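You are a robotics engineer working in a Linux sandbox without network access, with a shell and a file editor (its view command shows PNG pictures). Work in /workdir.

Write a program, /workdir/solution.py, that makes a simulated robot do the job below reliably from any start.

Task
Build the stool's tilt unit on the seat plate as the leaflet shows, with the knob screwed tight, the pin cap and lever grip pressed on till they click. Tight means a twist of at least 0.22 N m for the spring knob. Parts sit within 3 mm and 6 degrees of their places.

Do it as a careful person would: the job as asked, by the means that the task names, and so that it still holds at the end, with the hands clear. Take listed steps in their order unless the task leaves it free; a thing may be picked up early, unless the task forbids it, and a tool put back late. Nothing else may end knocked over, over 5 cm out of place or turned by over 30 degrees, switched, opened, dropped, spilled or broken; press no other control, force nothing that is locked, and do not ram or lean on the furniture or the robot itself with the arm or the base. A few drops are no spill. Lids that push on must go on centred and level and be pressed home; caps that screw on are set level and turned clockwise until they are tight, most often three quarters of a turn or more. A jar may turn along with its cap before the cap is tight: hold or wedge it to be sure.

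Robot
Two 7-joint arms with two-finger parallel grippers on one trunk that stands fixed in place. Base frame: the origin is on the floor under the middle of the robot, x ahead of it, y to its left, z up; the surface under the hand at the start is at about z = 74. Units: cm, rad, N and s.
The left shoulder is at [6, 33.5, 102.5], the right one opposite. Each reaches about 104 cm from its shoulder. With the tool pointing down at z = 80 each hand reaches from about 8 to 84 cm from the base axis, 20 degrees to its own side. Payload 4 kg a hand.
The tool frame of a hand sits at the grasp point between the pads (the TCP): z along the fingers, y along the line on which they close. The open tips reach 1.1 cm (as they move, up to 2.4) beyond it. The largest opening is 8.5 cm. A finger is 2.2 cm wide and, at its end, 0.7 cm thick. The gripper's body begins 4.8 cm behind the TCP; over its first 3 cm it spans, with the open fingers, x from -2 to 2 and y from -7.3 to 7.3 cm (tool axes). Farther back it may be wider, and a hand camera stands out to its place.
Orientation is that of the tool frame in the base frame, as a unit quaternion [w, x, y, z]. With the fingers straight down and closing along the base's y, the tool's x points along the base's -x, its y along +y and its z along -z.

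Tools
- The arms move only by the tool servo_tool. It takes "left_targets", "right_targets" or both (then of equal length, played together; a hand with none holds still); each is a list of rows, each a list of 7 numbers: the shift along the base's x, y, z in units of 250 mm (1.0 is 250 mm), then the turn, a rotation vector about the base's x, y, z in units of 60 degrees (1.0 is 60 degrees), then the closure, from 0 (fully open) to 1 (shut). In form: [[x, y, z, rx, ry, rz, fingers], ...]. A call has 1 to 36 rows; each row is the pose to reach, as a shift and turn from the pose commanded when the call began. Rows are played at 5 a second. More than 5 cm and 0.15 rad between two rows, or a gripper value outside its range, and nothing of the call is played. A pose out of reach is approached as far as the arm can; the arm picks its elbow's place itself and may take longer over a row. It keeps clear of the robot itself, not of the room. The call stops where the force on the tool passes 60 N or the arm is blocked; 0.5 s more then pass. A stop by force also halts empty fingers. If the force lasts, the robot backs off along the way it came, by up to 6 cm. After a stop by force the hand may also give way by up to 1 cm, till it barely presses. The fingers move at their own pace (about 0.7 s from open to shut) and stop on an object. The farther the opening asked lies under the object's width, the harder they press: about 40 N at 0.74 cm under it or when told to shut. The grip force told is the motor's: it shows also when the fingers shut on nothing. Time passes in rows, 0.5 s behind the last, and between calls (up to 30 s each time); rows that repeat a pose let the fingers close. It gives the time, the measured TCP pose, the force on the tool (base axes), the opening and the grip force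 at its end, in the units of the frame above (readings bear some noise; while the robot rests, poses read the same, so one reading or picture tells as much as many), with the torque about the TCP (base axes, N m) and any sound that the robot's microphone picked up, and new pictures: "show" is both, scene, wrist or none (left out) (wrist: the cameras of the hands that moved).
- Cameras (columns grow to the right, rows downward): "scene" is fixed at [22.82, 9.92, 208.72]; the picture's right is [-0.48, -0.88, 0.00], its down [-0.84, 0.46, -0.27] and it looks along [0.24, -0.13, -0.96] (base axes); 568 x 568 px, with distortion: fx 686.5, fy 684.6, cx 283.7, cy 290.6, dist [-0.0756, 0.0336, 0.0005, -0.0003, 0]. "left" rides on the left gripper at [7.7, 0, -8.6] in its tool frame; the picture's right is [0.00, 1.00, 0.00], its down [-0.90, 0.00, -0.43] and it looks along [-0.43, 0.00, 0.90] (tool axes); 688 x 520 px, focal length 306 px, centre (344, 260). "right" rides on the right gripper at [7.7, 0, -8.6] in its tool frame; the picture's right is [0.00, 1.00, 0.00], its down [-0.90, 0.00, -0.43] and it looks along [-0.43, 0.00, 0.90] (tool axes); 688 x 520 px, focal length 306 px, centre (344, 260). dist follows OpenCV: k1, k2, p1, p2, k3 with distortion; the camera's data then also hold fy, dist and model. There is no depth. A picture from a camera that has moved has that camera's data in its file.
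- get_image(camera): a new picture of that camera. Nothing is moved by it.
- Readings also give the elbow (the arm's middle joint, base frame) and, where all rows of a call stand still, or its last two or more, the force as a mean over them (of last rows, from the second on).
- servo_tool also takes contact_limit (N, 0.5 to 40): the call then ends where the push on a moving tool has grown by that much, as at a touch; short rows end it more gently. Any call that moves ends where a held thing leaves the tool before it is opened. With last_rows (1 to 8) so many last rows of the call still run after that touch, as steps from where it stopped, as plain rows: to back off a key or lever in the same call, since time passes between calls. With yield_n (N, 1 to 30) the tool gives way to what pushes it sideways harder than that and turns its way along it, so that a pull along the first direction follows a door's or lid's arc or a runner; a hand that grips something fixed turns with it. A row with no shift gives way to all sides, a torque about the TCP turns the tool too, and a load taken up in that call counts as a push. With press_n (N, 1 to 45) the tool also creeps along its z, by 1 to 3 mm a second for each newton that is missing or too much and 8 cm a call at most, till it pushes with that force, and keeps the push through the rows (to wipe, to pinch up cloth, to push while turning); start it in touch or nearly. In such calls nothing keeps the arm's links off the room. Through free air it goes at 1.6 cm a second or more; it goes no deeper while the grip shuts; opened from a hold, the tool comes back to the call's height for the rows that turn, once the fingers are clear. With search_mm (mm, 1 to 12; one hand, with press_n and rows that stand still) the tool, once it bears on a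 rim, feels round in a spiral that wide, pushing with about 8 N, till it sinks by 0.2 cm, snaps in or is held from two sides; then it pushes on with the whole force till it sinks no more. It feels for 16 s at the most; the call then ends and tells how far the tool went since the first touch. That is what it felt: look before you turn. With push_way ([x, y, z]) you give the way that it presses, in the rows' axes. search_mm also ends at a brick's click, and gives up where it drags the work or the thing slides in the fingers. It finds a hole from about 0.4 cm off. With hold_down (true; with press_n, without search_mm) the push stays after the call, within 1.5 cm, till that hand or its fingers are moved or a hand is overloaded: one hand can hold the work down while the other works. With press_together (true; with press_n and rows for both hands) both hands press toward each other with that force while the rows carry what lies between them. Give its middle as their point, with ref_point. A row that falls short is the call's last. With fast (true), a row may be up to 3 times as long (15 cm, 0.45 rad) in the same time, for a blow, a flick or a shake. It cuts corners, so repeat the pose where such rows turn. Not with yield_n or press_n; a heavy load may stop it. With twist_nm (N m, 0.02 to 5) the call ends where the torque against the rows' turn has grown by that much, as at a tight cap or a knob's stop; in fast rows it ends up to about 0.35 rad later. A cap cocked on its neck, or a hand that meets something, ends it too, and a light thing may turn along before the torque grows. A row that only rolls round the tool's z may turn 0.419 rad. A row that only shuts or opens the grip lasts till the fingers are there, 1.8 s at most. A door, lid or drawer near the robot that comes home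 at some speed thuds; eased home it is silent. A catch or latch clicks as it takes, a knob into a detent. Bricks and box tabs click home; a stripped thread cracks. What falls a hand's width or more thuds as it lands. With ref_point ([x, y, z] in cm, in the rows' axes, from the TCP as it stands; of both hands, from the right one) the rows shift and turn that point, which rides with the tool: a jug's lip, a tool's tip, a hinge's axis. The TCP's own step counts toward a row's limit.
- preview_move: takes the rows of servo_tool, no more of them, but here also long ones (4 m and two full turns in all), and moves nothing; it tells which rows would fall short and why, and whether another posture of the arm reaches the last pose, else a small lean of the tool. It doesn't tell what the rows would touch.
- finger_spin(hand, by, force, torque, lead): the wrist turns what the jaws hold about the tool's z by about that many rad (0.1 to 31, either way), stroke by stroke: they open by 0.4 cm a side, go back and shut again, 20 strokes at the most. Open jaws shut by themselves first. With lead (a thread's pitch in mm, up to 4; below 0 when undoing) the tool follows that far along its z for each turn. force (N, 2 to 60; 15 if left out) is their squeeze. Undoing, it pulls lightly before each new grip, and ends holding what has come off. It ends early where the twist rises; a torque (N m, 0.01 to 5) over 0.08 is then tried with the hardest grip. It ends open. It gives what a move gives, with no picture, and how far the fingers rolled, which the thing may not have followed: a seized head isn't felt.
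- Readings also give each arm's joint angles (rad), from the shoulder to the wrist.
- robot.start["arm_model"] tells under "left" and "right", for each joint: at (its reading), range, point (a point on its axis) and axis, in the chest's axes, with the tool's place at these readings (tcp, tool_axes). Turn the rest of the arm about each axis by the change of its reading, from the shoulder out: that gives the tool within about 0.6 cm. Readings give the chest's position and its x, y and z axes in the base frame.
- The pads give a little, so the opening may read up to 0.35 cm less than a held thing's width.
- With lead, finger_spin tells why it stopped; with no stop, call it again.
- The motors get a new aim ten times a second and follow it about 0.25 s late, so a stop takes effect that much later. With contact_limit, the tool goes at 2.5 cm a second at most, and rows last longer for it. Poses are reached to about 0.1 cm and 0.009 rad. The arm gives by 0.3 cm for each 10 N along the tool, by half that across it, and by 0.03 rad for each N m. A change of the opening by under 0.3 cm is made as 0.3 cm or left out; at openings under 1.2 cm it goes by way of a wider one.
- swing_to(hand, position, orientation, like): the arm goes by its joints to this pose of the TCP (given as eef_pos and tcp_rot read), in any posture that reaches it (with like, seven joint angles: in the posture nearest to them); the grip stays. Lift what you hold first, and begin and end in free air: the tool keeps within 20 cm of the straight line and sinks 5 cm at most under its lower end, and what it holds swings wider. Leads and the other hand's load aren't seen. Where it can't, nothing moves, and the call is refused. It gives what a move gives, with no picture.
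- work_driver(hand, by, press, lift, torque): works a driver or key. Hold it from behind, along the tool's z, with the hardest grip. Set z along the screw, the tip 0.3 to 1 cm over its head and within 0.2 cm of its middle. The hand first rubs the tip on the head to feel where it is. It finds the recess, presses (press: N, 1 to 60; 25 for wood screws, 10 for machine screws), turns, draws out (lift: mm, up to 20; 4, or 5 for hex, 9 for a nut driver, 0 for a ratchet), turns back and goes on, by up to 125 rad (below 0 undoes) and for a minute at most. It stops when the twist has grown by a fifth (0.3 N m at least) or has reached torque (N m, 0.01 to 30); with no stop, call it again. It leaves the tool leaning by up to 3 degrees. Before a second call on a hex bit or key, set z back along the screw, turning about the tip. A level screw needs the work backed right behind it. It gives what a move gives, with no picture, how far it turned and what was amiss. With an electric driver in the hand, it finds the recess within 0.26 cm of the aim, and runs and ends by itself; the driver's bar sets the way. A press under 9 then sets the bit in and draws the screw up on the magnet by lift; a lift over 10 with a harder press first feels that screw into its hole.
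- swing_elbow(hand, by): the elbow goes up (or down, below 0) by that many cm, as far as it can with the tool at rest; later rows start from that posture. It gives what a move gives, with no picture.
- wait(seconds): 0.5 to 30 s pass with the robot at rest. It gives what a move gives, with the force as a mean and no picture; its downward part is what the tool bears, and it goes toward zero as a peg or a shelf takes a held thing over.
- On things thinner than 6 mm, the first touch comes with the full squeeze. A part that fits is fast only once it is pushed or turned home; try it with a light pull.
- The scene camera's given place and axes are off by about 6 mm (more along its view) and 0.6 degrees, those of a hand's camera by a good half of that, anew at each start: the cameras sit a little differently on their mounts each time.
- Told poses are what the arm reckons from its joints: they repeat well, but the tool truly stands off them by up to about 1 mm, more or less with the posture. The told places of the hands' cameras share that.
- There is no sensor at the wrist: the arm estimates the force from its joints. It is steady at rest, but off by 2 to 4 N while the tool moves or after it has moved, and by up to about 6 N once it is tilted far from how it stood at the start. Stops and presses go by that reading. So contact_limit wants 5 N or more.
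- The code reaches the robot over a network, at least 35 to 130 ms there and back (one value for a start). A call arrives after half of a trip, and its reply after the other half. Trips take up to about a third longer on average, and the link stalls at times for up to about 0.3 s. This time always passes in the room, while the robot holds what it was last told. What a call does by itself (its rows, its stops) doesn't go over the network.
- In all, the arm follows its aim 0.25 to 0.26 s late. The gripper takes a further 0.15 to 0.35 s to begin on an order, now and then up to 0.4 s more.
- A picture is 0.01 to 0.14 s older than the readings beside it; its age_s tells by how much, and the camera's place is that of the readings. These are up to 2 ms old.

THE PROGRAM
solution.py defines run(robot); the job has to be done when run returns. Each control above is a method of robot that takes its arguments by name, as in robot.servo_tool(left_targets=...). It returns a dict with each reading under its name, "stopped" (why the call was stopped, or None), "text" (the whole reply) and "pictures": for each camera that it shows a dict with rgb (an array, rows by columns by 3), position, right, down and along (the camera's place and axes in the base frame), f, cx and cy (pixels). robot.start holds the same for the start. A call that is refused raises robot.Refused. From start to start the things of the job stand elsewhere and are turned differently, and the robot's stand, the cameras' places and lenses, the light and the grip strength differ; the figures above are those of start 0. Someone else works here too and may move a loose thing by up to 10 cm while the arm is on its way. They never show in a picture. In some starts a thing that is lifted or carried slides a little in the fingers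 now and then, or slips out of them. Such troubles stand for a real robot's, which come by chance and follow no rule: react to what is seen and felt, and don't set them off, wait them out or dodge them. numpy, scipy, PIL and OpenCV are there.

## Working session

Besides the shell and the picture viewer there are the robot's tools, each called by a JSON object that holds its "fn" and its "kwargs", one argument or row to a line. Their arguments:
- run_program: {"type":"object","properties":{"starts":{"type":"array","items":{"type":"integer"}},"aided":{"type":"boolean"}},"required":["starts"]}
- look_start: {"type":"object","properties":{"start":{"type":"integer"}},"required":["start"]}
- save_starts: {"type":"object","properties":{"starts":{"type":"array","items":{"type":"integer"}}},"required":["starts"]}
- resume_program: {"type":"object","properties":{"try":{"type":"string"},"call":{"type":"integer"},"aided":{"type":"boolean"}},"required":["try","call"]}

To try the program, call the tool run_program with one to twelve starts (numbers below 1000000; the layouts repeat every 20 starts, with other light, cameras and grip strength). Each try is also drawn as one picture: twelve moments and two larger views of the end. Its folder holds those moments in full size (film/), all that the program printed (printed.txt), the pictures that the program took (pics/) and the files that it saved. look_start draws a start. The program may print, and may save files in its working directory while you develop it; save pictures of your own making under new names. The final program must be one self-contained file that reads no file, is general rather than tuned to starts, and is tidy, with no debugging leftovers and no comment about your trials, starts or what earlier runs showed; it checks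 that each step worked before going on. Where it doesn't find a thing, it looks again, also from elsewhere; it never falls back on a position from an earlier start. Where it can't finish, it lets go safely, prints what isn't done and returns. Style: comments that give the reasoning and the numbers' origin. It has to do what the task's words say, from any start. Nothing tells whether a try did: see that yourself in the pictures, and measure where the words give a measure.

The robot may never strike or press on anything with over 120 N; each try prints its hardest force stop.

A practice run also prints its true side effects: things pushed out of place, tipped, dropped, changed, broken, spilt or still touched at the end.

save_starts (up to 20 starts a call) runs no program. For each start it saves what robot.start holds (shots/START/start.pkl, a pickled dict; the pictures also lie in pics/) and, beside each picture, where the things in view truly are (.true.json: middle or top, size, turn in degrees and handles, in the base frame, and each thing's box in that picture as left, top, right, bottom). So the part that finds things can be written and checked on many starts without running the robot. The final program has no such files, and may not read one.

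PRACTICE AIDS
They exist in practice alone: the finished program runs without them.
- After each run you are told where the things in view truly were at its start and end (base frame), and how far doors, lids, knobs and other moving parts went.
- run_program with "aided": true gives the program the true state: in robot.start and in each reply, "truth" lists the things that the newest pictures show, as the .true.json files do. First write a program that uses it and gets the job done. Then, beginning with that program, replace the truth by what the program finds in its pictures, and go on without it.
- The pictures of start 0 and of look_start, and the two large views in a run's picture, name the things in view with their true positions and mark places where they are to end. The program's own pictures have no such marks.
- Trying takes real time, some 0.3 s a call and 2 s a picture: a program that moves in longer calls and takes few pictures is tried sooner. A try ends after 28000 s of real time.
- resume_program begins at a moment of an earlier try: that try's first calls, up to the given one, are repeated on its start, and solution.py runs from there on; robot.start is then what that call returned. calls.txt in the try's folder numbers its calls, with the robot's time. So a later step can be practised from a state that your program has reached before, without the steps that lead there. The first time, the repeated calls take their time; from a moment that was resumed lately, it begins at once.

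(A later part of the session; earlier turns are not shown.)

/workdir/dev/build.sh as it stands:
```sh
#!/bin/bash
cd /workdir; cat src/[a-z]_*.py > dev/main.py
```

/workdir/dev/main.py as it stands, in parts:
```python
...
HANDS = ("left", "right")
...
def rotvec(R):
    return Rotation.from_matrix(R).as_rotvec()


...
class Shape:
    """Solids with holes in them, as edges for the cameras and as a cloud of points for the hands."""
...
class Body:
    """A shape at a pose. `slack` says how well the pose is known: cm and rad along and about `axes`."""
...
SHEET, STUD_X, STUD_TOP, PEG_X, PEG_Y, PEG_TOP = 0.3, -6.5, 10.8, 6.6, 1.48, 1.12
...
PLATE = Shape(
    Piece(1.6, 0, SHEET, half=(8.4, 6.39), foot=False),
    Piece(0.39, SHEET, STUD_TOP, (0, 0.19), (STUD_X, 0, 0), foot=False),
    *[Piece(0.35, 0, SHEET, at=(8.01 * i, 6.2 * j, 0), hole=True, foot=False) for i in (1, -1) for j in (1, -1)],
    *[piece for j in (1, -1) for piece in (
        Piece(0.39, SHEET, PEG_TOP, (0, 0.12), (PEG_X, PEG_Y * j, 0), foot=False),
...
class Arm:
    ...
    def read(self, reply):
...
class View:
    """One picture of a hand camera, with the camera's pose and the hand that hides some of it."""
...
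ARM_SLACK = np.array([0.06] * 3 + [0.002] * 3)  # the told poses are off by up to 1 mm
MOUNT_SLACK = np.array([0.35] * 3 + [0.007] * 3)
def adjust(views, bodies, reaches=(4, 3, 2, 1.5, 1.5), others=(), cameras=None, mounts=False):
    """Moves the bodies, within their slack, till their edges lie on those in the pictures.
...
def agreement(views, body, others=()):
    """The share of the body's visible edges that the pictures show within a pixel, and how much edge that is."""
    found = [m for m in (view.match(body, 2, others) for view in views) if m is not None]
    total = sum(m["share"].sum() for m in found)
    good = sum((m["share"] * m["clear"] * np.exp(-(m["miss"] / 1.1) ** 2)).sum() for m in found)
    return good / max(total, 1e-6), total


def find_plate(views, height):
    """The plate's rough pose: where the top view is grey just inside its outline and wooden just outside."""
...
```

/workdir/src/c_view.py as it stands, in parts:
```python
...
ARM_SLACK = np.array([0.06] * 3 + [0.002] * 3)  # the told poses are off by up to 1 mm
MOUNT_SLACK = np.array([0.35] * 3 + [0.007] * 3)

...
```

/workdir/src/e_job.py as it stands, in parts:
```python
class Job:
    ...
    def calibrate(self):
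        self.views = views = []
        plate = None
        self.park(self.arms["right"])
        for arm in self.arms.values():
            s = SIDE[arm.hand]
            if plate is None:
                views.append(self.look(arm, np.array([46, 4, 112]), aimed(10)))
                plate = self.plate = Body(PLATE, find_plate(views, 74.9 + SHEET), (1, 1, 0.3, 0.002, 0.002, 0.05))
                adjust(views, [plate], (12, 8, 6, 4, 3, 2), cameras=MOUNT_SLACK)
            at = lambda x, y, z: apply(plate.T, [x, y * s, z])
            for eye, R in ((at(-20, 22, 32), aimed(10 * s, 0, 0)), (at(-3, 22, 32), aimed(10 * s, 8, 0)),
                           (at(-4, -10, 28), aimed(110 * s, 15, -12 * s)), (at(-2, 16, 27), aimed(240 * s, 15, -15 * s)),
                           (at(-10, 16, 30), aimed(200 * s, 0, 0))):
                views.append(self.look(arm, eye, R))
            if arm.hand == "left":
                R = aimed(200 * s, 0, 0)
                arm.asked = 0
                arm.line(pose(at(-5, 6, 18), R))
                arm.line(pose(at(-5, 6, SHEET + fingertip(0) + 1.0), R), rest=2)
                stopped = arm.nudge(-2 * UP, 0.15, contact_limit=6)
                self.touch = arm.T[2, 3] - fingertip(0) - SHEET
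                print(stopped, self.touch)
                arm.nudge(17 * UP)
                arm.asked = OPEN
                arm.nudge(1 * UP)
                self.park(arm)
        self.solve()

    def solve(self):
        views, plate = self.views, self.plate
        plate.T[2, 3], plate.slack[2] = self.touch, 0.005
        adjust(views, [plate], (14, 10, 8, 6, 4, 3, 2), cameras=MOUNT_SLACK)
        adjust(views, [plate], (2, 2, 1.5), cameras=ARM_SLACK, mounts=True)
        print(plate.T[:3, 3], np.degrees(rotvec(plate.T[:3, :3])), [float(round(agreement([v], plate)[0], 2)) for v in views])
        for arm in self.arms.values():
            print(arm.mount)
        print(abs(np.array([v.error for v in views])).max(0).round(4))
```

View /workdir/pics/a.png

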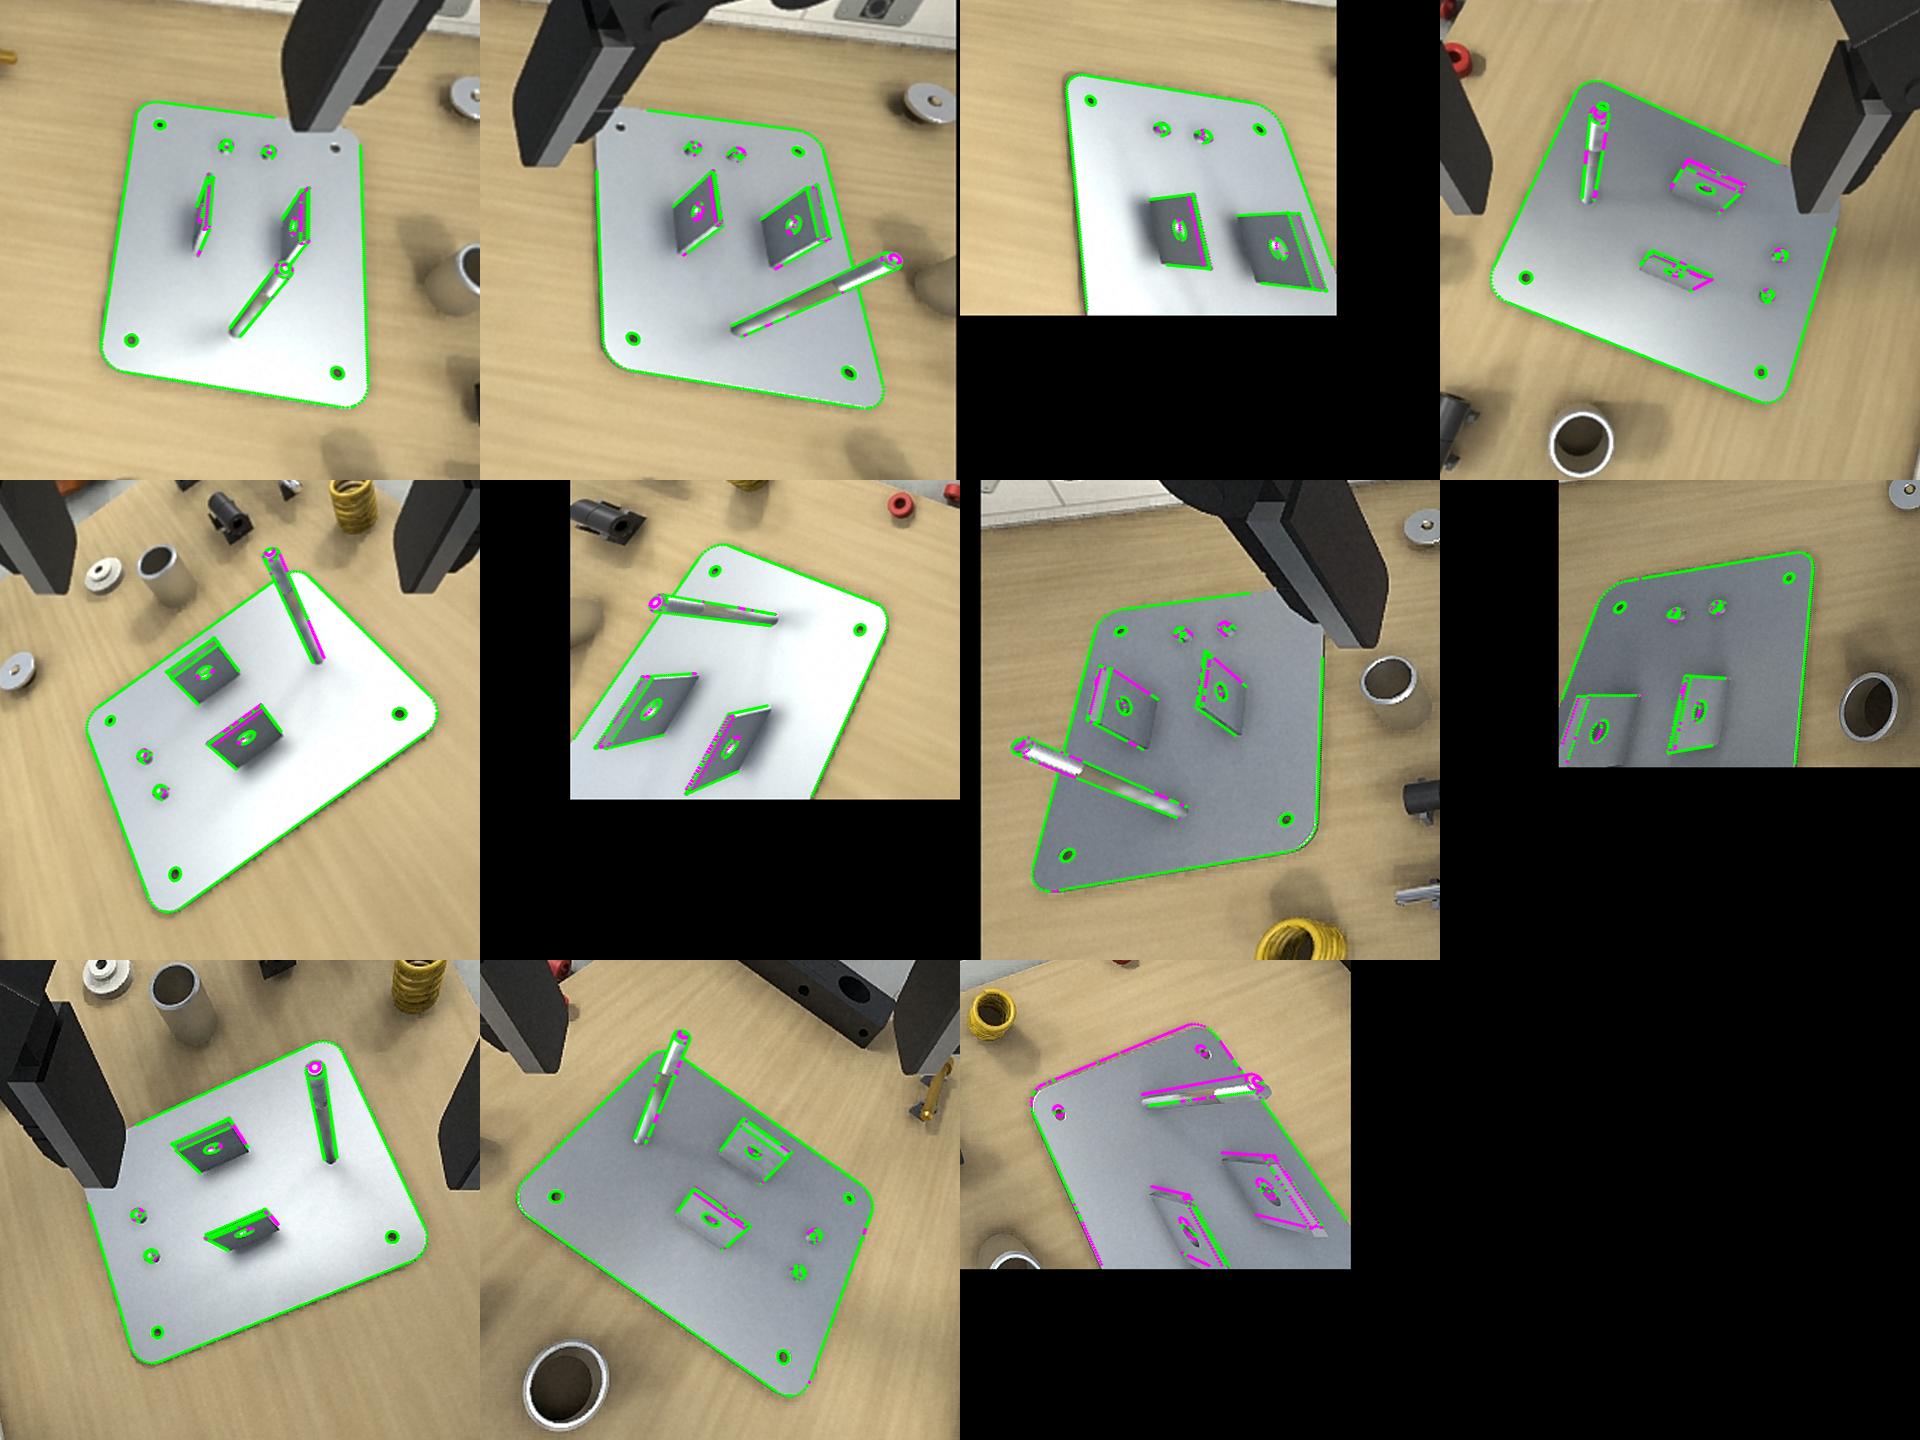

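```bash
cd /workdir; cat > t6.py <<'E'
import sys; sys.path.insert(0,'dev')
from tools import *
from main import *
import main as M
import time
M.MOUNT_SLACK[2]=0.6
for d in sys.argv[1:]:
  raws,touch=pickle.load(open(d+'/survey.pkl','rb'))
  print(d, raws[0][0]['f'], raws[-1][0]['f'])
  for sc in (0.98,0.99,1,1.01,1.02):
    mounts={h:np.zeros(6) for h in HANDS}
    views=[View(p,h,w,mounts[h]) for p,h,w in raws]
    for v in views: v.f=v.f*sc
    plate=Body(PLATE, find_plate(views[:1], 74.9 + SHEET), (1, 1, 0.3, 1e-4, 1e-4, 0.05))
    adjust(views[:1], [plate], (12, 8, 6, 4, 3, 2), cameras=MOUNT_SLACK)
    plate.T[2, 3], plate.slack[2] = touch, 0.001
    t=time.time()
    adjust(views, [plate], (14, 12,10, 8, 6, 4, 3, 2,2,1.5,1.5,1.5), cameras=ARM_SLACK,mounts=True)
    print(sc,plate.T[:3,3],np.degrees(rotvec(plate.T[:3,:3]))[2].round(3),end=' ')
    for h in HANDS:
        vs=[v for v in views if v.hand==h]
        print(mounts[h][:3],'chi %.1f'%sum(((v.error/ARM_SLACK)**2).sum() for v in vs),'ag %.3f'%agreement(vs,plate)[0],end=' | ')
    print()
E
python t6.py runs/010_start*
```

```text
runs/010_start23 305.8 305.8
0.98 [64.526 -3.71  74.98 ] -0.166 [-0.097  0.23  -0.313] chi 98.6 ag 0.795 | [0.023 0.396 0.646] chi 147.9 ag 0.712 | 
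0.99 [64.534 -3.717 74.98 ] -0.186 [-0.074  0.208 -0.558] chi 45.3 ag 0.806 | [0.008 0.354 0.416] chi 107.7 ag 0.722 | 
1 [64.582 -3.712 74.98 ] -0.078 [-0.068  0.192 -0.799] chi 20.2 ag 0.808 | [0.005 0.381 0.226] chi 43.6 ag 0.744 | 
1.01 [64.633 -3.704 74.98 ] 0.03 [-0.057  0.173 -1.041] chi 27.2 ag 0.804 | [0.008 0.406 0.036] chi 25.3 ag 0.792 | 
1.02 [64.649 -3.703 74.98 ] 0.05 [-0.032  0.163 -1.291] chi 56.9 ag 0.793 | [ 0.001  0.367 -0.191] chi 43.0 ag 0.780 | 
runs/010_start28 305.8 305.8
0.98 [68.101  6.988 75.02 ] 0.068 [0.008 0.314 0.762] chi 145.2 ag 0.724 | [-0.07   0.175  0.144] chi 53.8 ag 0.678 | 
0.99 [68.171  6.966 75.02 ] -0.029 [-0.009  0.341  0.554] chi 51.9 ag 0.798 | [-0.073  0.126 -0.09 ] chi 34.3 ag 0.687 | 
1 [68.188  6.964 75.02 ] -0.013 [0.002 0.314 0.314] chi 24.2 ag 0.800 | [-0.089  0.08  -0.32 ] chi 27.2 ag 0.689 | 
1.01 [68.21   6.963 75.02 ] 0.018 [0.01  0.289 0.072] chi 28.9 ag 0.796 | [-0.101  0.025 -0.552] chi 37.2 ag 0.685 | 
1.02 [68.228  6.965 75.02 ] 0.063 [ 0.019  0.262 -0.182] chi 57.0 ag 0.783 | [-0.103 -0.021 -0.796] chi 61.3 ag 0.677 | 
runs/010_start35 305.8 305.8
0.98 [68.165  6.868 74.98 ] -0.082 [ 0.124  0.038 -0.427] chi 124.7 ag 0.757 | [-0.059  0.399  0.11 ] chi 53.1 ag 0.760 | 
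0.99 [68.171  6.873 74.98 ] -0.061 [ 0.139 -0.012 -0.683] chi 68.1 ag 0.769 | [-0.077  0.36  -0.116] chi 23.6 ag 0.769 | 
1 [68.181  6.88  74.98 ] -0.047 [ 0.152 -0.051 -0.935] chi 33.5 ag 0.773 | [-0.093  0.323 -0.338] chi 11.4 ag 0.771 | 
1.01 [68.2    6.884 74.98 ] -0.009 [ 0.161 -0.077 -1.188] chi 29.0 ag 0.770 | [-0.1    0.278 -0.564] chi 18.6 ag 0.765 | 
1.02 [68.274  6.87  74.98 ] -0.099 [ 0.166 -0.034 -1.417] chi 102.1 ag 0.696 | [-0.092  0.224 -0.795] chi 44.6 ag 0.756 | 
```

```bash
cd /workdir; cat > t6.py <<'E'
import sys; sys.path.insert(0,'dev')
from tools import *
from main import *
import main as M
import time
M.MOUNT_SLACK[2]=0.6
for d in sys.argv[1:]:
    raws,touch=pickle.load(open(d+'/survey.pkl','rb'))
    mounts={h:np.zeros(6) for h in HANDS}
    views=[View(p,h,w,mounts[h]) for p,h,w in raws]
    plate=Body(Shape(PLATE.solids[0]), find_plate(views[:1], 74.9 + SHEET), (1, 1, 0.3, 1e-4, 1e-4, 0.05))
    adjust(views[:1], [plate], (12, 8, 6, 4, 3, 2), cameras=MOUNT_SLACK)
    plate.T[2, 3], plate.slack[2] = touch, 0.001
    t=time.time()
    for shape,reaches in ((plate.shape,(20,16,12,8,6,4,3)),(PLATE,(4,3,3,2,2)),(PLATE,(1.5,)*5)):
        plate.shape=shape
        adjust(views, [plate], reaches, cameras=ARM_SLACK,mounts=True)
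        print(plate.T[:3,3],np.degrees(rotvec(plate.T[:3,:3]))[2].round(3),end=' ')
        for h in HANDS:
            vs=[v for v in views if v.hand==h]
            print(mounts[h][:3],'chi %.1f'%sum(((v.error/ARM_SLACK)**2).sum() for v in vs),'ag %.3f'%agreement(vs,plate)[0],end=' | ')
        print()
    print(np.array([np.r_[v.error[:3],v.error[3:]*30,agreement([v],plate)[0]] for v in views]))
E
python t6.py runs/010_start*
```

```text
[64.561 -3.732 74.98 ] 0.057 [-0.058  0.154 -0.782] chi 9.8 ag 0.944 | [-0.034  0.417  0.288] chi 11.1 ag 0.922 | 
[64.617 -3.696 74.98 ] 0.023 [-0.075  0.193 -0.802] chi 26.1 ag 0.809 | [0.02  0.442 0.249] chi 29.9 ag 0.798 | 
[64.614 -3.703 74.98 ] 0.015 [-0.08   0.185 -0.796] chi 20.0 ag 0.808 | [0.015 0.443 0.254] chi 24.0 ag 0.798 | 
[[-0.025  0.023 -0.044 -0.011 -0.012  0.001  0.848]
 [-0.043  0.005  0.01  -0.036  0.004  0.009  0.823]
 [-0.061  0.009 -0.103 -0.092  0.058  0.013  0.811]
 [ 0.05  -0.064 -0.013  0.062 -0.06  -0.043  0.77 ]
 [ 0.042  0.026  0.082  0.048  0.036  0.049  0.827]
 [ 0.034  0.005  0.059  0.035 -0.041 -0.014  0.785]
 [ 0.026  0.001 -0.002 -0.065 -0.043 -0.033  0.735]
 [ 0.084  0.009 -0.065 -0.095 -0.087 -0.028  0.782]
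 [ 0.015 -0.059 -0.051  0.016  0.047  0.02   0.894]
 [-0.074  0.082  0.042  0.09   0.032 -0.026  0.824]
 [-0.05  -0.02   0.079  0.049  0.052  0.051  0.747]]
[68.167  6.914 75.02 ] 0.016 [0.014 0.309 0.339] chi 19.9 ag 0.931 | [-0.126  0.04  -0.316] chi 13.8 ag 0.872 | 
[68.188  6.97  75.02 ] -0.015 [0.001 0.32  0.312] chi 28.6 ag 0.800 | [-0.084  0.093 -0.324] chi 31.7 ag 0.689 | 
[68.188  6.963 75.02 ] -0.012 [0.002 0.312 0.315] chi 24.0 ag 0.800 | [-0.09   0.077 -0.32 ] chi 26.7 ag 0.689 | 
[[-0.07  -0.041 -0.098  0.036  0.032  0.024  0.812]
 [-0.038 -0.011  0.016 -0.017  0.012  0.025  0.809]
 [-0.084  0.023 -0.079 -0.04   0.066  0.004  0.809]
 [ 0.088 -0.047  0.022  0.051 -0.    -0.019  0.786]
 [ 0.04   0.061  0.098  0.004 -0.025 -0.019  0.842]
 [ 0.065  0.024  0.044 -0.028 -0.087 -0.012  0.744]
 [ 0.045 -0.01  -0.043 -0.066  0.02   0.009  0.576]
 [ 0.109  0.012  0.006 -0.08  -0.009 -0.     0.663]
 [ 0.057 -0.092 -0.065  0.09   0.052  0.016  0.818]
 [-0.119  0.08   0.048  0.025 -0.033 -0.042  0.737]
 [-0.095  0.012  0.05   0.031 -0.043  0.029  0.64 ]]
[68.164  6.82  74.98 ] 0.024 [ 0.153 -0.081 -0.883] chi 6.7 ag 0.930 | [-0.137  0.295 -0.338] chi 3.2 ag 0.903 | 
[68.181  6.886 74.98 ] -0.047 [ 0.158 -0.043 -0.942] chi 44.4 ag 0.773 | [-0.087  0.328 -0.341] chi 14.4 ag 0.771 | 
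[68.181  6.877 74.98 ] -0.041 [ 0.15  -0.056 -0.933] chi 31.2 ag 0.773 | [-0.094  0.322 -0.338] chi 11.1 ag 0.771 | 
[[-0.048 -0.013 -0.032 -0.008  0.079  0.007  0.774]
 [-0.025  0.011  0.029 -0.034  0.064  0.046  0.807]
 [-0.037  0.04  -0.09  -0.058  0.132  0.058  0.777]
 [ 0.015 -0.047  0.02  -0.029 -0.065 -0.029  0.743]
 [ 0.02   0.003  0.046  0.087 -0.062  0.001  0.82 ]
 [ 0.079  0.005  0.018  0.046 -0.141 -0.083  0.726]
 [ 0.004 -0.03  -0.01  -0.011  0.031  0.01   0.688]
 [ 0.079 -0.015 -0.05  -0.067 -0.034 -0.026  0.763]
 [ 0.026 -0.034 -0.023  0.033  0.008  0.031  0.901]
 [-0.051  0.062  0.028  0.049  0.011 -0.028  0.784]
 [-0.06   0.026  0.052 -0.006 -0.011  0.02   0.717]]
```

```bash
cd /workdir; python - <<'E'
import re
s=open('src/e_job.py').read()
s=s.replace("Body(PLATE, find_plate(views, 74.9 + SHEET), (1, 1, 0.3, 0.002, 0.002, 0.05))","Body(Shape(PLATE.solids[0]), find_plate(views, 74.9 + SHEET), (1, 1, 0.3, 1e-4, 1e-4, 0.05))")
s=s.replace("""        plate.T[2, 3], plate.slack[2] = self.touch, 0.005
        adjust(views, [plate], (14, 10, 8, 6, 4, 3, 2), cameras=MOUNT_SLACK)
        adjust(views, [plate], (2, 2, 1.5), cameras=ARM_SLACK, mounts=True)
""","""        plate.T[2, 3], plate.slack[2] = self.touch, 0.001
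        adjust(views, [plate], (20, 16, 12, 8, 6, 4, 3), cameras=ARM_SLACK, mounts=True)
        plate.shape = PLATE
        adjust(views, [plate], (4, 3, 2, 2, 1.5, 1.5), cameras=ARM_SLACK, mounts=True)
""")
open('src/e_job.py','w').write(s)
s=open('src/c_view.py').read()
s=s.replace("MOUNT_SLACK = np.array([0.35] * 3 + [0.007] * 3)","MOUNT_SLACK = np.array([0.35, 0.35, 0.6] + [0.007] * 3)  # as told for the hand cameras; more along their view")
open('src/c_view.py','w').write(s)
E
dev/build.sh
```

```text
(no output)
```

{"fn": "run_program", "kwargs": {
  "starts": [24,27,29,31,33,36,38,20,34]
}}

```text
start 24: the program ran to its end; ended at 76 s after 40 calls; force stops 0; side effects: none; picture: runs/011_start24/film.png
truly, at the start (base frame, cm): rubber stop middle [43.2, -7.3, 74.5], turned -43.0 degrees; rubber stop middle [49.5, 16.0, 75.4], turned -38.0 degrees; rubber stop middle [77.5, 28.4, 75.0], turned -5.0 degrees; rocker housing middle [60.2, 21.3, 76.4], turned -90.0 degrees; pivot pin middle [75.6, 17.7, 76.8], turned 0.0 degrees; lift sleeve middle [80.7, -26.9, 76.9], turned -116.0 degrees; spring seat middle [70.3, -25.3, 75.6], turned 53.0 degrees; coil spring middle [83.6, -38.0, 75.5], turned -170.0 degrees; spring disc middle [78.2, -19.7, 76.0], turned -90.0 degrees; lever rod middle [50.7, -23.7, 76.8], turned -180.0 degrees; pin cap middle [56.1, -28.9, 76.8], turned 0.0 degrees; spring knob middle [75.2, -32.2, 76.2], turned -36.0 degrees; lever grip middle [56.1, -19.6, 76.8], turned 0.0 degrees; seat plate middle [64.7, -3.7, 80.3], turned -90.0 degrees; tilt kit board middle [75.7, -3.7, 75.4], turned -90.0 degrees; orange t-shirt middle [66.8, -53.4, 76.4], its own corners (two of the hem, then the upper outer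 ends) [[48.0, -53.8, 74.2], [64.3, -50.7, 74.1], [56.7, -44.9, 74.1], [66.2, -65.3, 76.5]], the middle of its top edge [66.2, -49.4, 78.8], 21% lying open
truly, at the end (base frame, cm): rubber stop middle [43.2, -7.3, 74.5], turned -43.0 degrees; rubber stop middle [49.5, 16.0, 75.4], turned -38.0 degrees; rubber stop middle [77.5, 28.4, 75.0], turned -5.0 degrees; rocker housing middle [60.2, 21.3, 76.4], turned -90.0 degrees; pivot pin middle [75.6, 17.7, 76.8], turned 0.0 degrees; lift sleeve middle [80.7, -26.9, 76.9], turned -116.0 degrees; spring seat middle [70.3, -25.3, 75.6], turned 53.0 degrees; coil spring middle [83.6, -38.0, 75.5], turned -170.0 degrees; spring disc middle [78.2, -19.7, 76.0], turned -90.0 degrees; lever rod middle [50.7, -23.7, 76.8], turned -180.0 degrees; pin cap middle [56.1, -28.9, 76.8], turned 0.0 degrees; spring knob middle [75.2, -32.2, 76.2], turned -36.0 degrees; lever grip middle [56.1, -19.6, 76.8], turned 0.0 degrees; seat plate middle [64.7, -3.7, 80.3], turned -90.0 degrees; tilt kit board middle [75.7, -3.7, 75.4], turned -90.0 degrees
stopped in row 10 (left hand): the force on the tool changed by as much as was asked; the commanded pose now lies on the row's line, as far along as the tool got 74.95973726288621
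[64.664 -3.619 74.96 ] [0.002 0.001 0.081] [0.85, 0.83, 0.8, 0.78, 0.84, 0.75, 0.63, 0.74, 0.83, 0.76, 0.68]
[-0.186  0.123 -0.013 -0.001  0.005 -0.004]
[-0.013 -0.034 -0.381 -0.005  0.005 -0.005]
[0.081 0.057 0.099 0.002 0.002 0.001]

start 27: the program ran to its end; ended at 82 s after 40 calls; force stops 0; side effects: none; picture: runs/011_start27/film.png
truly, at the start (base frame, cm): rubber stop middle [50.8, 13.4, 75.4], turned -4.0 degrees; rubber stop middle [62.2, 15.4, 75.4], turned -90.0 degrees; rubber stop middle [68.2, 15.4, 75.4], turned -90.0 degrees; rocker housing middle [63.7, 24.9, 76.4], turned -90.0 degrees; pivot pin middle [79.1, 21.3, 76.8], turned 0.0 degrees; lift sleeve middle [50.0, 5.3, 76.9], turned 167.0 degrees; spring seat middle [62.3, -32.0, 75.3], turned -55.0 degrees; coil spring middle [49.7, -10.4, 76.9], turned 124.0 degrees; spring disc middle [81.7, -16.1, 76.0], turned -90.0 degrees; lever rod middle [54.2, -20.1, 76.8], turned -180.0 degrees; pin cap middle [59.6, -25.3, 76.8], turned 0.0 degrees; spring knob middle [84.6, -26.0, 76.2], turned -76.0 degrees; lever grip middle [59.6, -16.0, 76.8], turned 0.0 degrees; seat plate middle [68.2, -0.1, 80.3], turned -90.0 degrees; tilt kit board middle [79.2, -0.1, 75.4], turned -90.0 degrees; orange t-shirt middle [70.3, -49.9, 76.4], its own corners (two of the hem, then the upper outer ends) [[51.5, -50.3, 74.2], [67.8, -47.2, 74.1], [60.3, -41.3, 74.1], [69.7, -61.8, 76.5]], the middle of its top edge [69.7, -45.8, 78.8], 21% lying open
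truly, at the end (base frame, cm): rubber stop middle [50.8, 13.4, 75.4], turned -4.0 degrees; rubber stop middle [62.2, 15.4, 75.4], turned -90.0 degrees; rubber stop middle [68.2, 15.4, 75.4], turned -90.0 degrees; rocker housing middle [63.7, 24.9, 76.4], turned -90.0 degrees; pivot pin middle [79.1, 21.3, 76.8], turned 0.0 degrees; lift sleeve middle [50.0, 5.3, 76.9], turned 167.0 degrees; spring seat middle [62.3, -32.0, 75.3], turned -55.0 degrees; coil spring middle [49.7, -10.4, 76.9], turned 124.0 degrees; spring disc middle [81.7, -16.1, 76.0], turned -90.0 degrees; lever rod middle [54.2, -20.1, 76.8], turned -180.0 degrees; pin cap middle [59.6, -25.3, 76.8], turned 0.0 degrees; spring knob middle [84.6, -26.0, 76.2], turned -76.0 degrees; lever grip middle [59.6, -16.0, 76.8], turned 0.0 degrees; seat plate middle [68.2, -0.1, 80.3], turned -90.0 degrees; tilt kit board middle [79.2, -0.1, 75.4], turned -90.0 degrees
stopped in row 10 (left hand): the force on the tool changed by as much as was asked; the commanded pose now lies on the row's line, as far along as the tool got 74.9997372628862
[68.121 -0.134 75.   ] [0.002 0.002 0.01 ] [0.82, 0.82, 0.78, 0.76, 0.82, 0.78, 0.66, 0.76, 0.87, 0.76, 0.68]
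[-0.012  0.295  0.062  0.004  0.001 -0.009]
[ 0.328  0.49  -0.345 -0.003 -0.    -0.002]
[0.085 0.064 0.091 0.003 0.002 0.001]

start 29: the program ran to its end; ended at 78 s after 40 calls; force stops 0; side effects: none; picture: runs/011_start29/film.png
truly, at the start (base frame, cm): rubber stop middle [69.4, 15.0, 75.4], turned 77.0 degrees; rubber stop middle [79.7, 25.4, 75.4], turned -164.0 degrees; rubber stop middle [49.6, 15.5, 75.4], turned -145.0 degrees; rocker housing middle [57.9, 21.6, 76.4], turned -137.0 degrees; pivot pin middle [75.6, 17.7, 76.8], turned 0.0 degrees; lift sleeve middle [79.1, -31.5, 76.9], turned -166.0 degrees; spring seat middle [63.2, -24.2, 75.6], turned -90.0 degrees; coil spring middle [53.3, -38.1, 75.5], turned 176.0 degrees; spring disc middle [78.2, -19.7, 76.0], turned -90.0 degrees; lever rod middle [50.7, -23.7, 76.8], turned -180.0 degrees; pin cap middle [56.1, -28.9, 76.8], turned 0.0 degrees; spring knob middle [71.8, -28.0, 76.2], turned -15.0 degrees; lever grip middle [56.1, -19.6, 76.8], turned 0.0 degrees; orange t-shirt middle [66.8, -53.4, 76.4], its own corners (two of the hem, then the upper outer ends) [[48.0, -53.8, 74.2], [64.3, -50.7, 74.1], [56.7, -44.9, 74.1], [66.2, -65.3, 76.5]], the middle of its top edge [66.2, -49.4, 78.8], 21% lying open; seat plate middle [64.7, -3.7, 80.3], turned -90.0 degrees
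truly, at the end (base frame, cm): rubber stop middle [69.4, 15.0, 75.4], turned 77.0 degrees; rubber stop middle [79.7, 25.4, 75.4], turned -164.0 degrees; rubber stop middle [49.6, 15.5, 75.4], turned -145.0 degrees; rocker housing middle [57.9, 21.6, 76.4], turned -137.0 degrees; pivot pin middle [75.6, 17.7, 76.8], turned 0.0 degrees; spring seat middle [63.2, -24.2, 75.6], turned -90.0 degrees; coil spring middle [53.3, -38.1, 75.5], turned 176.0 degrees; spring disc middle [78.2, -19.7, 76.0], turned -90.0 degrees; lever rod middle [50.7, -23.7, 76.8], turned -180.0 degrees; pin cap middle [56.1, -28.9, 76.8], turned 0.0 degrees; lever grip middle [56.1, -19.6, 76.8], turned 0.0 degrees; seat plate middle [64.7, -3.7, 80.3], turned -90.0 degrees; tilt kit board middle [75.7, -3.7, 75.4], turned -90.0 degrees
stopped in row 10 (left hand): the force on the tool changed by as much as was asked; the commanded pose now lies on the row's line, as far along as the tool got 74.9697372628862
[64.666 -3.644 74.97 ] [0.003 0.001 0.09 ] [0.85, 0.84, 0.8, 0.76, 0.85, 0.78, 0.63, 0.74, 0.86, 0.77, 0.66]
[-0.198  0.178 -0.411  0.003  0.008 -0.003]
[ 0.101  0.093 -0.663 -0.004 -0.002 -0.003]
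[0.089 0.054 0.092 0.003 0.003 0.001]

start 31: the program ran to its end; ended at 80 s after 40 calls; force stops 0; side effects: none; picture: runs/011_start31/film.png
truly, at the start (base frame, cm): rubber stop middle [51.1, -7.9, 75.4], turned 83.0 degrees; rubber stop middle [51.3, 10.5, 75.4], turned 89.0 degrees; rubber stop middle [87.5, 25.6, 75.4], turned -27.0 degrees; rocker housing middle [63.7, 24.9, 76.4], turned -90.0 degrees; pivot pin middle [79.1, 21.3, 76.8], turned 0.0 degrees; lift sleeve middle [66.7, -13.6, 76.9], turned -90.0 degrees; spring seat middle [72.2, -20.2, 75.6], turned 25.0 degrees; coil spring middle [66.7, -27.6, 76.9], turned -90.0 degrees; spring disc middle [81.7, -16.1, 76.0], turned -90.0 degrees; lever rod middle [54.2, -20.1, 76.8], turned -180.0 degrees; pin cap middle [59.6, -25.3, 76.8], turned 0.0 degrees; spring knob middle [79.6, -31.9, 76.0], turned -77.0 degrees; lever grip middle [59.6, -16.0, 76.8], turned 0.0 degrees; seat plate middle [68.2, -0.1, 80.3], turned -90.0 degrees; orange t-shirt middle [70.3, -49.9, 76.4], its own corners (two of the hem, then the upper outer ends) [[51.5, -50.3, 74.2], [67.8, -47.2, 74.1], [60.3, -41.3, 74.1], [69.7, -61.8, 76.5]], the middle of its top edge [69.7, -45.8, 78.8], 21% lying open
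truly, at the end (base frame, cm): rubber stop middle [51.1, -7.9, 75.4], turned 83.0 degrees; rubber stop middle [51.3, 10.5, 75.4], turned 89.0 degrees; rubber stop middle [87.5, 25.6, 75.4], turned -27.0 degrees; rocker housing middle [63.7, 24.9, 76.4], turned -90.0 degrees; pivot pin middle [79.1, 21.3, 76.8], turned 0.0 degrees; lift sleeve middle [66.7, -13.6, 76.9], turned -90.0 degrees; coil spring middle [66.7, -27.6, 76.9], turned -90.0 degrees; spring disc middle [81.7, -16.1, 76.0], turned -90.0 degrees; lever rod middle [54.2, -20.1, 76.8], turned -180.0 degrees; pin cap middle [59.6, -25.3, 76.8], turned 0.0 degrees; spring knob middle [79.6, -31.9, 76.0], turned -77.0 degrees; lever grip middle [59.6, -16.0, 76.8], turned 0.0 degrees; seat plate middle [68.2, -0.1, 80.3], turned -90.0 degrees; tilt kit board middle [79.2, -0.1, 75.4], turned -90.0 degrees
stopped in row 11 (left hand): the force on the tool changed by as much as was asked; the commanded pose now lies on the row's line, as far along as the tool got 74.9997372628862
[68.23 -0.11 75.  ] [-0.001  0.001  0.071] [0.86, 0.83, 0.83, 0.79, 0.86, 0.77, 0.69, 0.72, 0.9, 0.79, 0.68]
[ 0.214 -0.178  0.244  0.     0.     0.011]
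[ 0.256 -0.119 -0.611  0.004 -0.004 -0.005]
[0.109 0.073 0.096 0.002 0.004 0.001]

start 33: the program ran to its end; ended at 78 s after 40 calls; force stops 0; side effects: none; picture: runs/011_start33/film.png
truly, at the start (base frame, cm): rubber stop middle [46.2, 22.1, 75.4], turned -140.0 degrees; rubber stop middle [51.1, -5.7, 75.4], turned -19.0 degrees; rubber stop middle [44.9, 6.4, 74.9], turned 77.0 degrees; rocker housing middle [56.5, 31.0, 76.4], turned 114.0 degrees; pivot pin middle [75.6, 24.8, 76.8], turned 0.0 degrees; lift sleeve middle [46.5, 13.6, 76.9], turned 86.0 degrees; spring seat middle [68.2, -20.5, 75.6], turned -127.0 degrees; coil spring middle [63.2, -24.1, 76.9], turned -90.0 degrees; spring disc middle [78.2, -12.6, 76.0], turned -90.0 degrees; lever rod middle [50.7, -16.6, 76.8], turned -180.0 degrees; pin cap middle [56.1, -21.8, 76.8], turned 0.0 degrees; spring knob middle [79.3, -23.3, 76.2], turned -179.0 degrees; lever grip middle [56.1, -12.5, 76.8], turned 0.0 degrees; seat plate middle [64.7, 3.4, 80.3], turned -90.0 degrees; orange t-shirt middle [66.8, -46.4, 76.4], its own corners (two of the hem, then the upper outer ends) [[48.0, -46.7, 74.2], [64.3, -43.7, 74.1], [56.7, -37.8, 74.1], [66.2, -58.3, 76.5]], the middle of its top edge [66.2, -42.3, 78.8], 21% lying open; tilt kit board middle [75.7, 3.4, 75.4], turned -90.0 degrees
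truly, at the end (base frame, cm): rubber stop middle [46.2, 22.1, 75.4], turned -140.0 degrees; rubber stop middle [51.1, -5.7, 75.4], turned -19.0 degrees; rubber stop middle [44.9, 6.4, 74.9], turned 77.0 degrees; rocker housing middle [56.5, 31.0, 76.4], turned 114.0 degrees; pivot pin middle [75.6, 24.8, 76.8], turned 0.0 degrees; lift sleeve middle [46.5, 13.6, 76.9], turned 86.0 degrees; spring seat middle [68.2, -20.5, 75.6], turned -127.0 degrees; spring disc middle [78.2, -12.6, 76.0], turned -90.0 degrees; lever rod middle [50.7, -16.6, 76.8], turned -180.0 degrees; pin cap middle [56.1, -21.8, 76.8], turned 0.0 degrees; spring knob middle [79.3, -23.3, 76.2], turned -179.0 degrees; lever grip middle [56.1, -12.5, 76.8], turned 0.0 degrees; seat plate middle [64.7, 3.4, 80.3], turned -90.0 degrees; tilt kit board middle [75.7, 3.4, 75.4], turned -90.0 degrees
stopped in row 9 (left hand): the force on the tool changed by as much as was asked; the commanded pose now lies on the row's line, as far along as the tool got 74.9797372628862
[64.646  3.4   74.98 ] [0.001 0.001 0.044] [0.84, 0.85, 0.82, 0.82, 0.87, 0.79, 0.65, 0.78, 0.88, 0.79, 0.7]
[-0.242 -0.453 -0.882  0.009  0.004 -0.004]
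[ 0.284  0.126  0.303  0.001  0.004 -0.001]
[0.096 0.071 0.069 0.003 0.002 0.001]

start 36: the program ran to its end; ended at 89 s after 40 calls; force stops 0; side effects: none; picture: runs/011_start36/film.png
truly, at the start (base frame, cm): rubber stop middle [47.4, 0.8, 75.4], turned 174.0 degrees; rubber stop middle [81.8, 28.4, 74.7], turned 119.0 degrees; rubber stop middle [50.8, -13.2, 75.4], turned -114.0 degrees; rocker housing middle [51.4, 22.5, 76.4], turned 62.0 degrees; pivot pin middle [75.6, 17.7, 76.8], turned 0.0 degrees; lift sleeve middle [69.2, -28.1, 76.9], turned -138.0 degrees; spring seat middle [47.1, -33.8, 75.6], turned 137.0 degrees; coil spring middle [70.3, -22.1, 76.9], turned 133.0 degrees; spring disc middle [78.2, -19.7, 76.0], turned -90.0 degrees; lever rod middle [50.7, -23.7, 76.8], turned -180.0 degrees; pin cap middle [56.1, -28.9, 76.8], turned 0.0 degrees; spring knob middle [83.4, -35.4, 76.0], turned 28.0 degrees; lever grip middle [56.1, -19.6, 76.8], turned 0.0 degrees; seat plate middle [64.7, -3.7, 80.3], turned -90.0 degrees; orange t-shirt middle [66.8, -53.4, 76.4], its own corners (two of the hem, then the upper outer ends) [[48.0, -53.8, 74.2], [64.3, -50.7, 74.1], [56.7, -44.9, 74.1], [66.2, -65.3, 76.5]], the middle of its top edge [66.2, -49.4, 78.8], 21% lying open; tilt kit board middle [75.7, -3.7, 75.4], turned -90.0 degrees
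truly, at the end (base frame, cm): rubber stop middle [47.4, 0.8, 75.4], turned 174.0 degrees; rubber stop middle [81.8, 28.4, 74.7], turned 119.0 degrees; rubber stop middle [50.8, -13.2, 75.4], turned -114.0 degrees; rocker housing middle [51.4, 22.5, 76.4], turned 62.0 degrees; pivot pin middle [75.6, 17.7, 76.8], turned 0.0 degrees; lift sleeve middle [69.2, -28.1, 76.9], turned -138.0 degrees; spring seat middle [47.1, -33.8, 75.6], turned 137.0 degrees; coil spring middle [70.3, -22.1, 76.9], turned 133.0 degrees; spring disc middle [78.2, -19.7, 76.0], turned -90.0 degrees; lever rod middle [50.7, -23.7, 76.8], turned -180.0 degrees; pin cap middle [56.1, -28.9, 76.8], turned 0.0 degrees; spring knob middle [83.4, -35.4, 76.0], turned 28.0 degrees; lever grip middle [56.1, -19.6, 76.8], turned 0.0 degrees; seat plate middle [64.7, -3.7, 80.3], turned -90.0 degrees; tilt kit board middle [75.7, -3.7, 75.4], turned -90.0 degrees
stopped in row 10 (left hand): the force on the tool changed by as much as was asked; the commanded pose now lies on the row's line, as far along as the tool got 74.9697372628862
[64.682 -3.608 74.97 ] [ 0.    -0.001  0.128] [0.77, 0.73, 0.75, 0.67, 0.78, 0.67, 0.68, 0.78, 0.9, 0.81, 0.72]
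[-0.073  0.09  -0.269 -0.001  0.003  0.   ]
[ 0.166  0.248 -0.179  0.003 -0.001 -0.003]
[0.089 0.061 0.101 0.002 0.004 0.002]

start 38: the program ran to its end; ended at 78 s after 40 calls; force stops 0; side effects: none; picture: runs/011_start38/film.png
truly, at the start (base frame, cm): rubber stop middle [51.8, 7.7, 75.4], turned -50.0 degrees; rubber stop middle [48.1, 16.5, 74.5], turned 13.0 degrees; rubber stop middle [50.4, 22.8, 75.4], turned -53.0 degrees; rocker housing middle [63.7, 24.9, 76.4], turned -90.0 degrees; pivot pin middle [79.1, 21.3, 76.8], turned 0.0 degrees; lift sleeve middle [68.7, -24.7, 76.9], turned 158.0 degrees; spring seat middle [72.5, -19.4, 75.6], turned -103.0 degrees; coil spring middle [57.3, -30.7, 76.9], turned -175.0 degrees; spring disc middle [81.7, -16.1, 76.0], turned -90.0 degrees; lever rod middle [54.2, -20.1, 76.8], turned -180.0 degrees; pin cap middle [59.6, -25.3, 76.8], turned 0.0 degrees; spring knob middle [86.1, -29.8, 76.2], turned 75.0 degrees; lever grip middle [59.6, -16.0, 76.8], turned 0.0 degrees; orange t-shirt middle [70.3, -49.9, 76.4], its own corners (two of the hem, then the upper outer ends) [[51.5, -50.3, 74.2], [67.8, -47.2, 74.1], [60.3, -41.3, 74.1], [69.7, -61.8, 76.5]], the middle of its top edge [69.7, -45.8, 78.8], 21% lying open; seat plate middle [68.2, -0.1, 80.3], turned -90.0 degrees
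truly, at the end (base frame, cm): rubber stop middle [51.8, 7.7, 75.4], turned -50.0 degrees; rubber stop middle [48.1, 16.5, 74.5], turned 13.0 degrees; rubber stop middle [50.4, 22.8, 75.4], turned -53.0 degrees; rocker housing middle [63.7, 24.9, 76.4], turned -90.0 degrees; pivot pin middle [79.1, 21.3, 76.8], turned 0.0 degrees; lift sleeve middle [68.7, -24.7, 76.9], turned 158.0 degrees; spring seat middle [72.5, -19.4, 75.6], turned -103.0 degrees; coil spring middle [57.3, -30.7, 76.9], turned -175.0 degrees; spring disc middle [81.7, -16.1, 76.0], turned -90.0 degrees; lever rod middle [54.2, -20.1, 76.8], turned -180.0 degrees; pin cap middle [59.6, -25.3, 76.8], turned 0.0 degrees; spring knob middle [86.1, -29.8, 76.2], turned 75.0 degrees; lever grip middle [59.6, -16.0, 76.8], turned 0.0 degrees; seat plate middle [68.2, -0.1, 80.3], turned -90.0 degrees; tilt kit board middle [79.2, -0.1, 75.4], turned -90.0 degrees
stopped in row 10 (left hand): the force on the tool changed by as much as was asked; the commanded pose now lies on the row's line, as far along as the tool got 75.0097372628862
[68.18  -0.164 75.01 ] [0.    0.001 0.038] [0.85, 0.84, 0.81, 0.8, 0.84, 0.81, 0.67, 0.79, 0.87, 0.8, 0.72]
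[-0.142 -0.091 -0.121  0.005 -0.004  0.002]
[-0.087 -0.041 -0.353 -0.003  0.001  0.   ]
[0.094 0.06  0.105 0.002 0.003 0.001]

start 20: the program ran to its end; ended at 80 s after 40 calls; force stops 0; side effects: none; picture: runs/011_start20/film.png
truly, at the start (base frame, cm): rubber stop middle [53.5, 20.5, 75.4], turned 138.0 degrees; rubber stop middle [50.4, 16.1, 75.4], turned -109.0 degrees; rubber stop middle [53.9, 7.4, 75.4], turned 81.0 degrees; rocker housing middle [63.7, 24.9, 76.4], turned -90.0 degrees; pivot pin middle [79.1, 21.3, 76.8], turned 0.0 degrees; lift sleeve middle [51.9, -10.2, 76.9], turned -55.0 degrees; spring seat middle [49.9, -29.6, 75.6], turned -66.0 degrees; coil spring middle [66.8, -22.9, 76.9], turned 150.0 degrees; spring disc middle [81.7, -16.1, 76.0], turned -90.0 degrees; lever rod middle [54.2, -20.1, 76.8], turned -180.0 degrees; pin cap middle [59.6, -25.3, 76.8], turned 0.0 degrees; spring knob middle [81.3, -28.3, 76.2], turned -4.0 degrees; lever grip middle [59.6, -16.0, 76.8], turned 0.0 degrees; seat plate middle [68.2, -0.1, 80.3], turned -90.0 degrees; orange t-shirt middle [70.3, -49.9, 76.4], its own corners (two of the hem, then the upper outer ends) [[51.5, -50.3, 74.2], [67.8, -47.2, 74.1], [60.3, -41.3, 74.1], [69.7, -61.8, 76.5]], the middle of its top edge [69.7, -45.8, 78.8], 21% lying open
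truly, at the end (base frame, cm): rubber stop middle [53.5, 20.5, 75.4], turned 138.0 degrees; rubber stop middle [50.4, 16.1, 75.4], turned -109.0 degrees; rubber stop middle [53.9, 7.4, 75.4], turned 81.0 degrees; rocker housing middle [63.7, 24.9, 76.4], turned -90.0 degrees; lift sleeve middle [51.9, -10.2, 76.9], turned -55.0 degrees; spring seat middle [49.9, -29.6, 75.6], turned -66.0 degrees; coil spring middle [66.8, -22.9, 76.9], turned 150.0 degrees; spring disc middle [81.7, -16.1, 76.0], turned -90.0 degrees; lever rod middle [54.2, -20.1, 76.8], turned -180.0 degrees; pin cap middle [59.6, -25.3, 76.8], turned 0.0 degrees; spring knob middle [81.3, -28.3, 76.2], turned -4.0 degrees; lever grip middle [59.6, -16.0, 76.8], turned 0.0 degrees; seat plate middle [68.2, -0.1, 80.3], turned -90.0 degrees; tilt kit board middle [79.2, -0.1, 75.4], turned -90.0 degrees
stopped in row 10 (left hand): the force on the tool changed by as much as was asked; the commanded pose now lies on the row's line, as far along as the tool got 74.98973726288621
[68.186 -0.153 74.99 ] [-0.    -0.006  0.005] [0.8, 0.8, 0.78, 0.7, 0.81, 0.73, 0.59, 0.71, 0.85, 0.74, 0.61]
[ 0.102  0.143 -0.304  0.002  0.003  0.004]
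[ 0.139  0.496  0.68   0.007 -0.002  0.006]
[0.058 0.015 0.117 0.003 0.005 0.002]

start 34: the program ran to its end; ended at 81 s after 40 calls; force stops 0; side effects: none; picture: runs/011_start34/film.png
truly, at the start (base frame, cm): rubber stop middle [53.0, 20.2, 75.4], turned 71.0 degrees; rubber stop middle [50.0, 7.4, 75.4], turned 70.0 degrees; rubber stop middle [74.4, 16.3, 75.4], turned -31.0 degrees; rocker housing middle [63.7, 24.9, 76.4], turned -90.0 degrees; pivot pin middle [79.1, 21.3, 76.8], turned 0.0 degrees; lift sleeve middle [61.7, -31.0, 76.9], turned 84.0 degrees; spring seat middle [68.9, -24.9, 75.6], turned 134.0 degrees; coil spring middle [49.9, -4.5, 76.9], turned 50.0 degrees; spring disc middle [81.7, -16.1, 76.0], turned -90.0 degrees; lever rod middle [54.2, -20.1, 76.8], turned -180.0 degrees; pin cap middle [59.6, -25.3, 76.8], turned 0.0 degrees; spring knob middle [87.1, -29.0, 76.2], turned -69.0 degrees; lever grip middle [59.6, -16.0, 76.8], turned 0.0 degrees; seat plate middle [68.2, -0.1, 80.3], turned -90.0 degrees; orange t-shirt middle [70.3, -49.9, 76.4], its own corners (two of the hem, then the upper outer ends) [[51.5, -50.3, 74.2], [67.8, -47.2, 74.1], [60.3, -41.3, 74.1], [69.7, -61.8, 76.5]], the middle of its top edge [69.7, -45.8, 78.8], 21% lying open; tilt kit board middle [79.2, -0.1, 75.4], turned -90.0 degrees
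truly, at the end (base frame, cm): rubber stop middle [53.0, 20.2, 75.4], turned 71.0 degrees; rubber stop middle [50.0, 7.4, 75.4], turned 70.0 degrees; rubber stop middle [74.4, 16.3, 75.4], turned -31.0 degrees; rocker housing middle [63.7, 24.9, 76.4], turned -90.0 degrees; pivot pin middle [79.1, 21.3, 76.8], turned 0.0 degrees; lift sleeve middle [61.7, -31.0, 76.9], turned 84.0 degrees; spring seat middle [68.9, -24.9, 75.6], turned 134.0 degrees; coil spring middle [49.9, -4.5, 76.9], turned 50.0 degrees; spring disc middle [81.7, -16.1, 76.0], turned -90.0 degrees; lever rod middle [54.2, -20.1, 76.8], turned -180.0 degrees; pin cap middle [59.6, -25.3, 76.8], turned 0.0 degrees; spring knob middle [87.1, -29.0, 76.2], turned -69.0 degrees; lever grip middle [59.6, -16.0, 76.8], turned 0.0 degrees; seat plate middle [68.2, -0.1, 80.3], turned -90.0 degrees; tilt kit board middle [79.2, -0.1, 75.4], turned -90.0 degrees
stopped in row 10 (left hand): the force on the tool changed by as much as was asked; the commanded pose now lies on the row's line, as far along as the tool got 74.9797372628862
[68.225 -0.163 74.98 ] [-0.001  0.     0.078] [0.8, 0.79, 0.78, 0.74, 0.8, 0.77, 0.65, 0.76, 0.87, 0.76, 0.65]
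[-0.095  0.057  0.033  0.     0.001  0.003]
[-0.101  0.225 -0.453 -0.002 -0.002  0.003]
[0.074 0.064 0.128 0.003 0.004 0.002]
```

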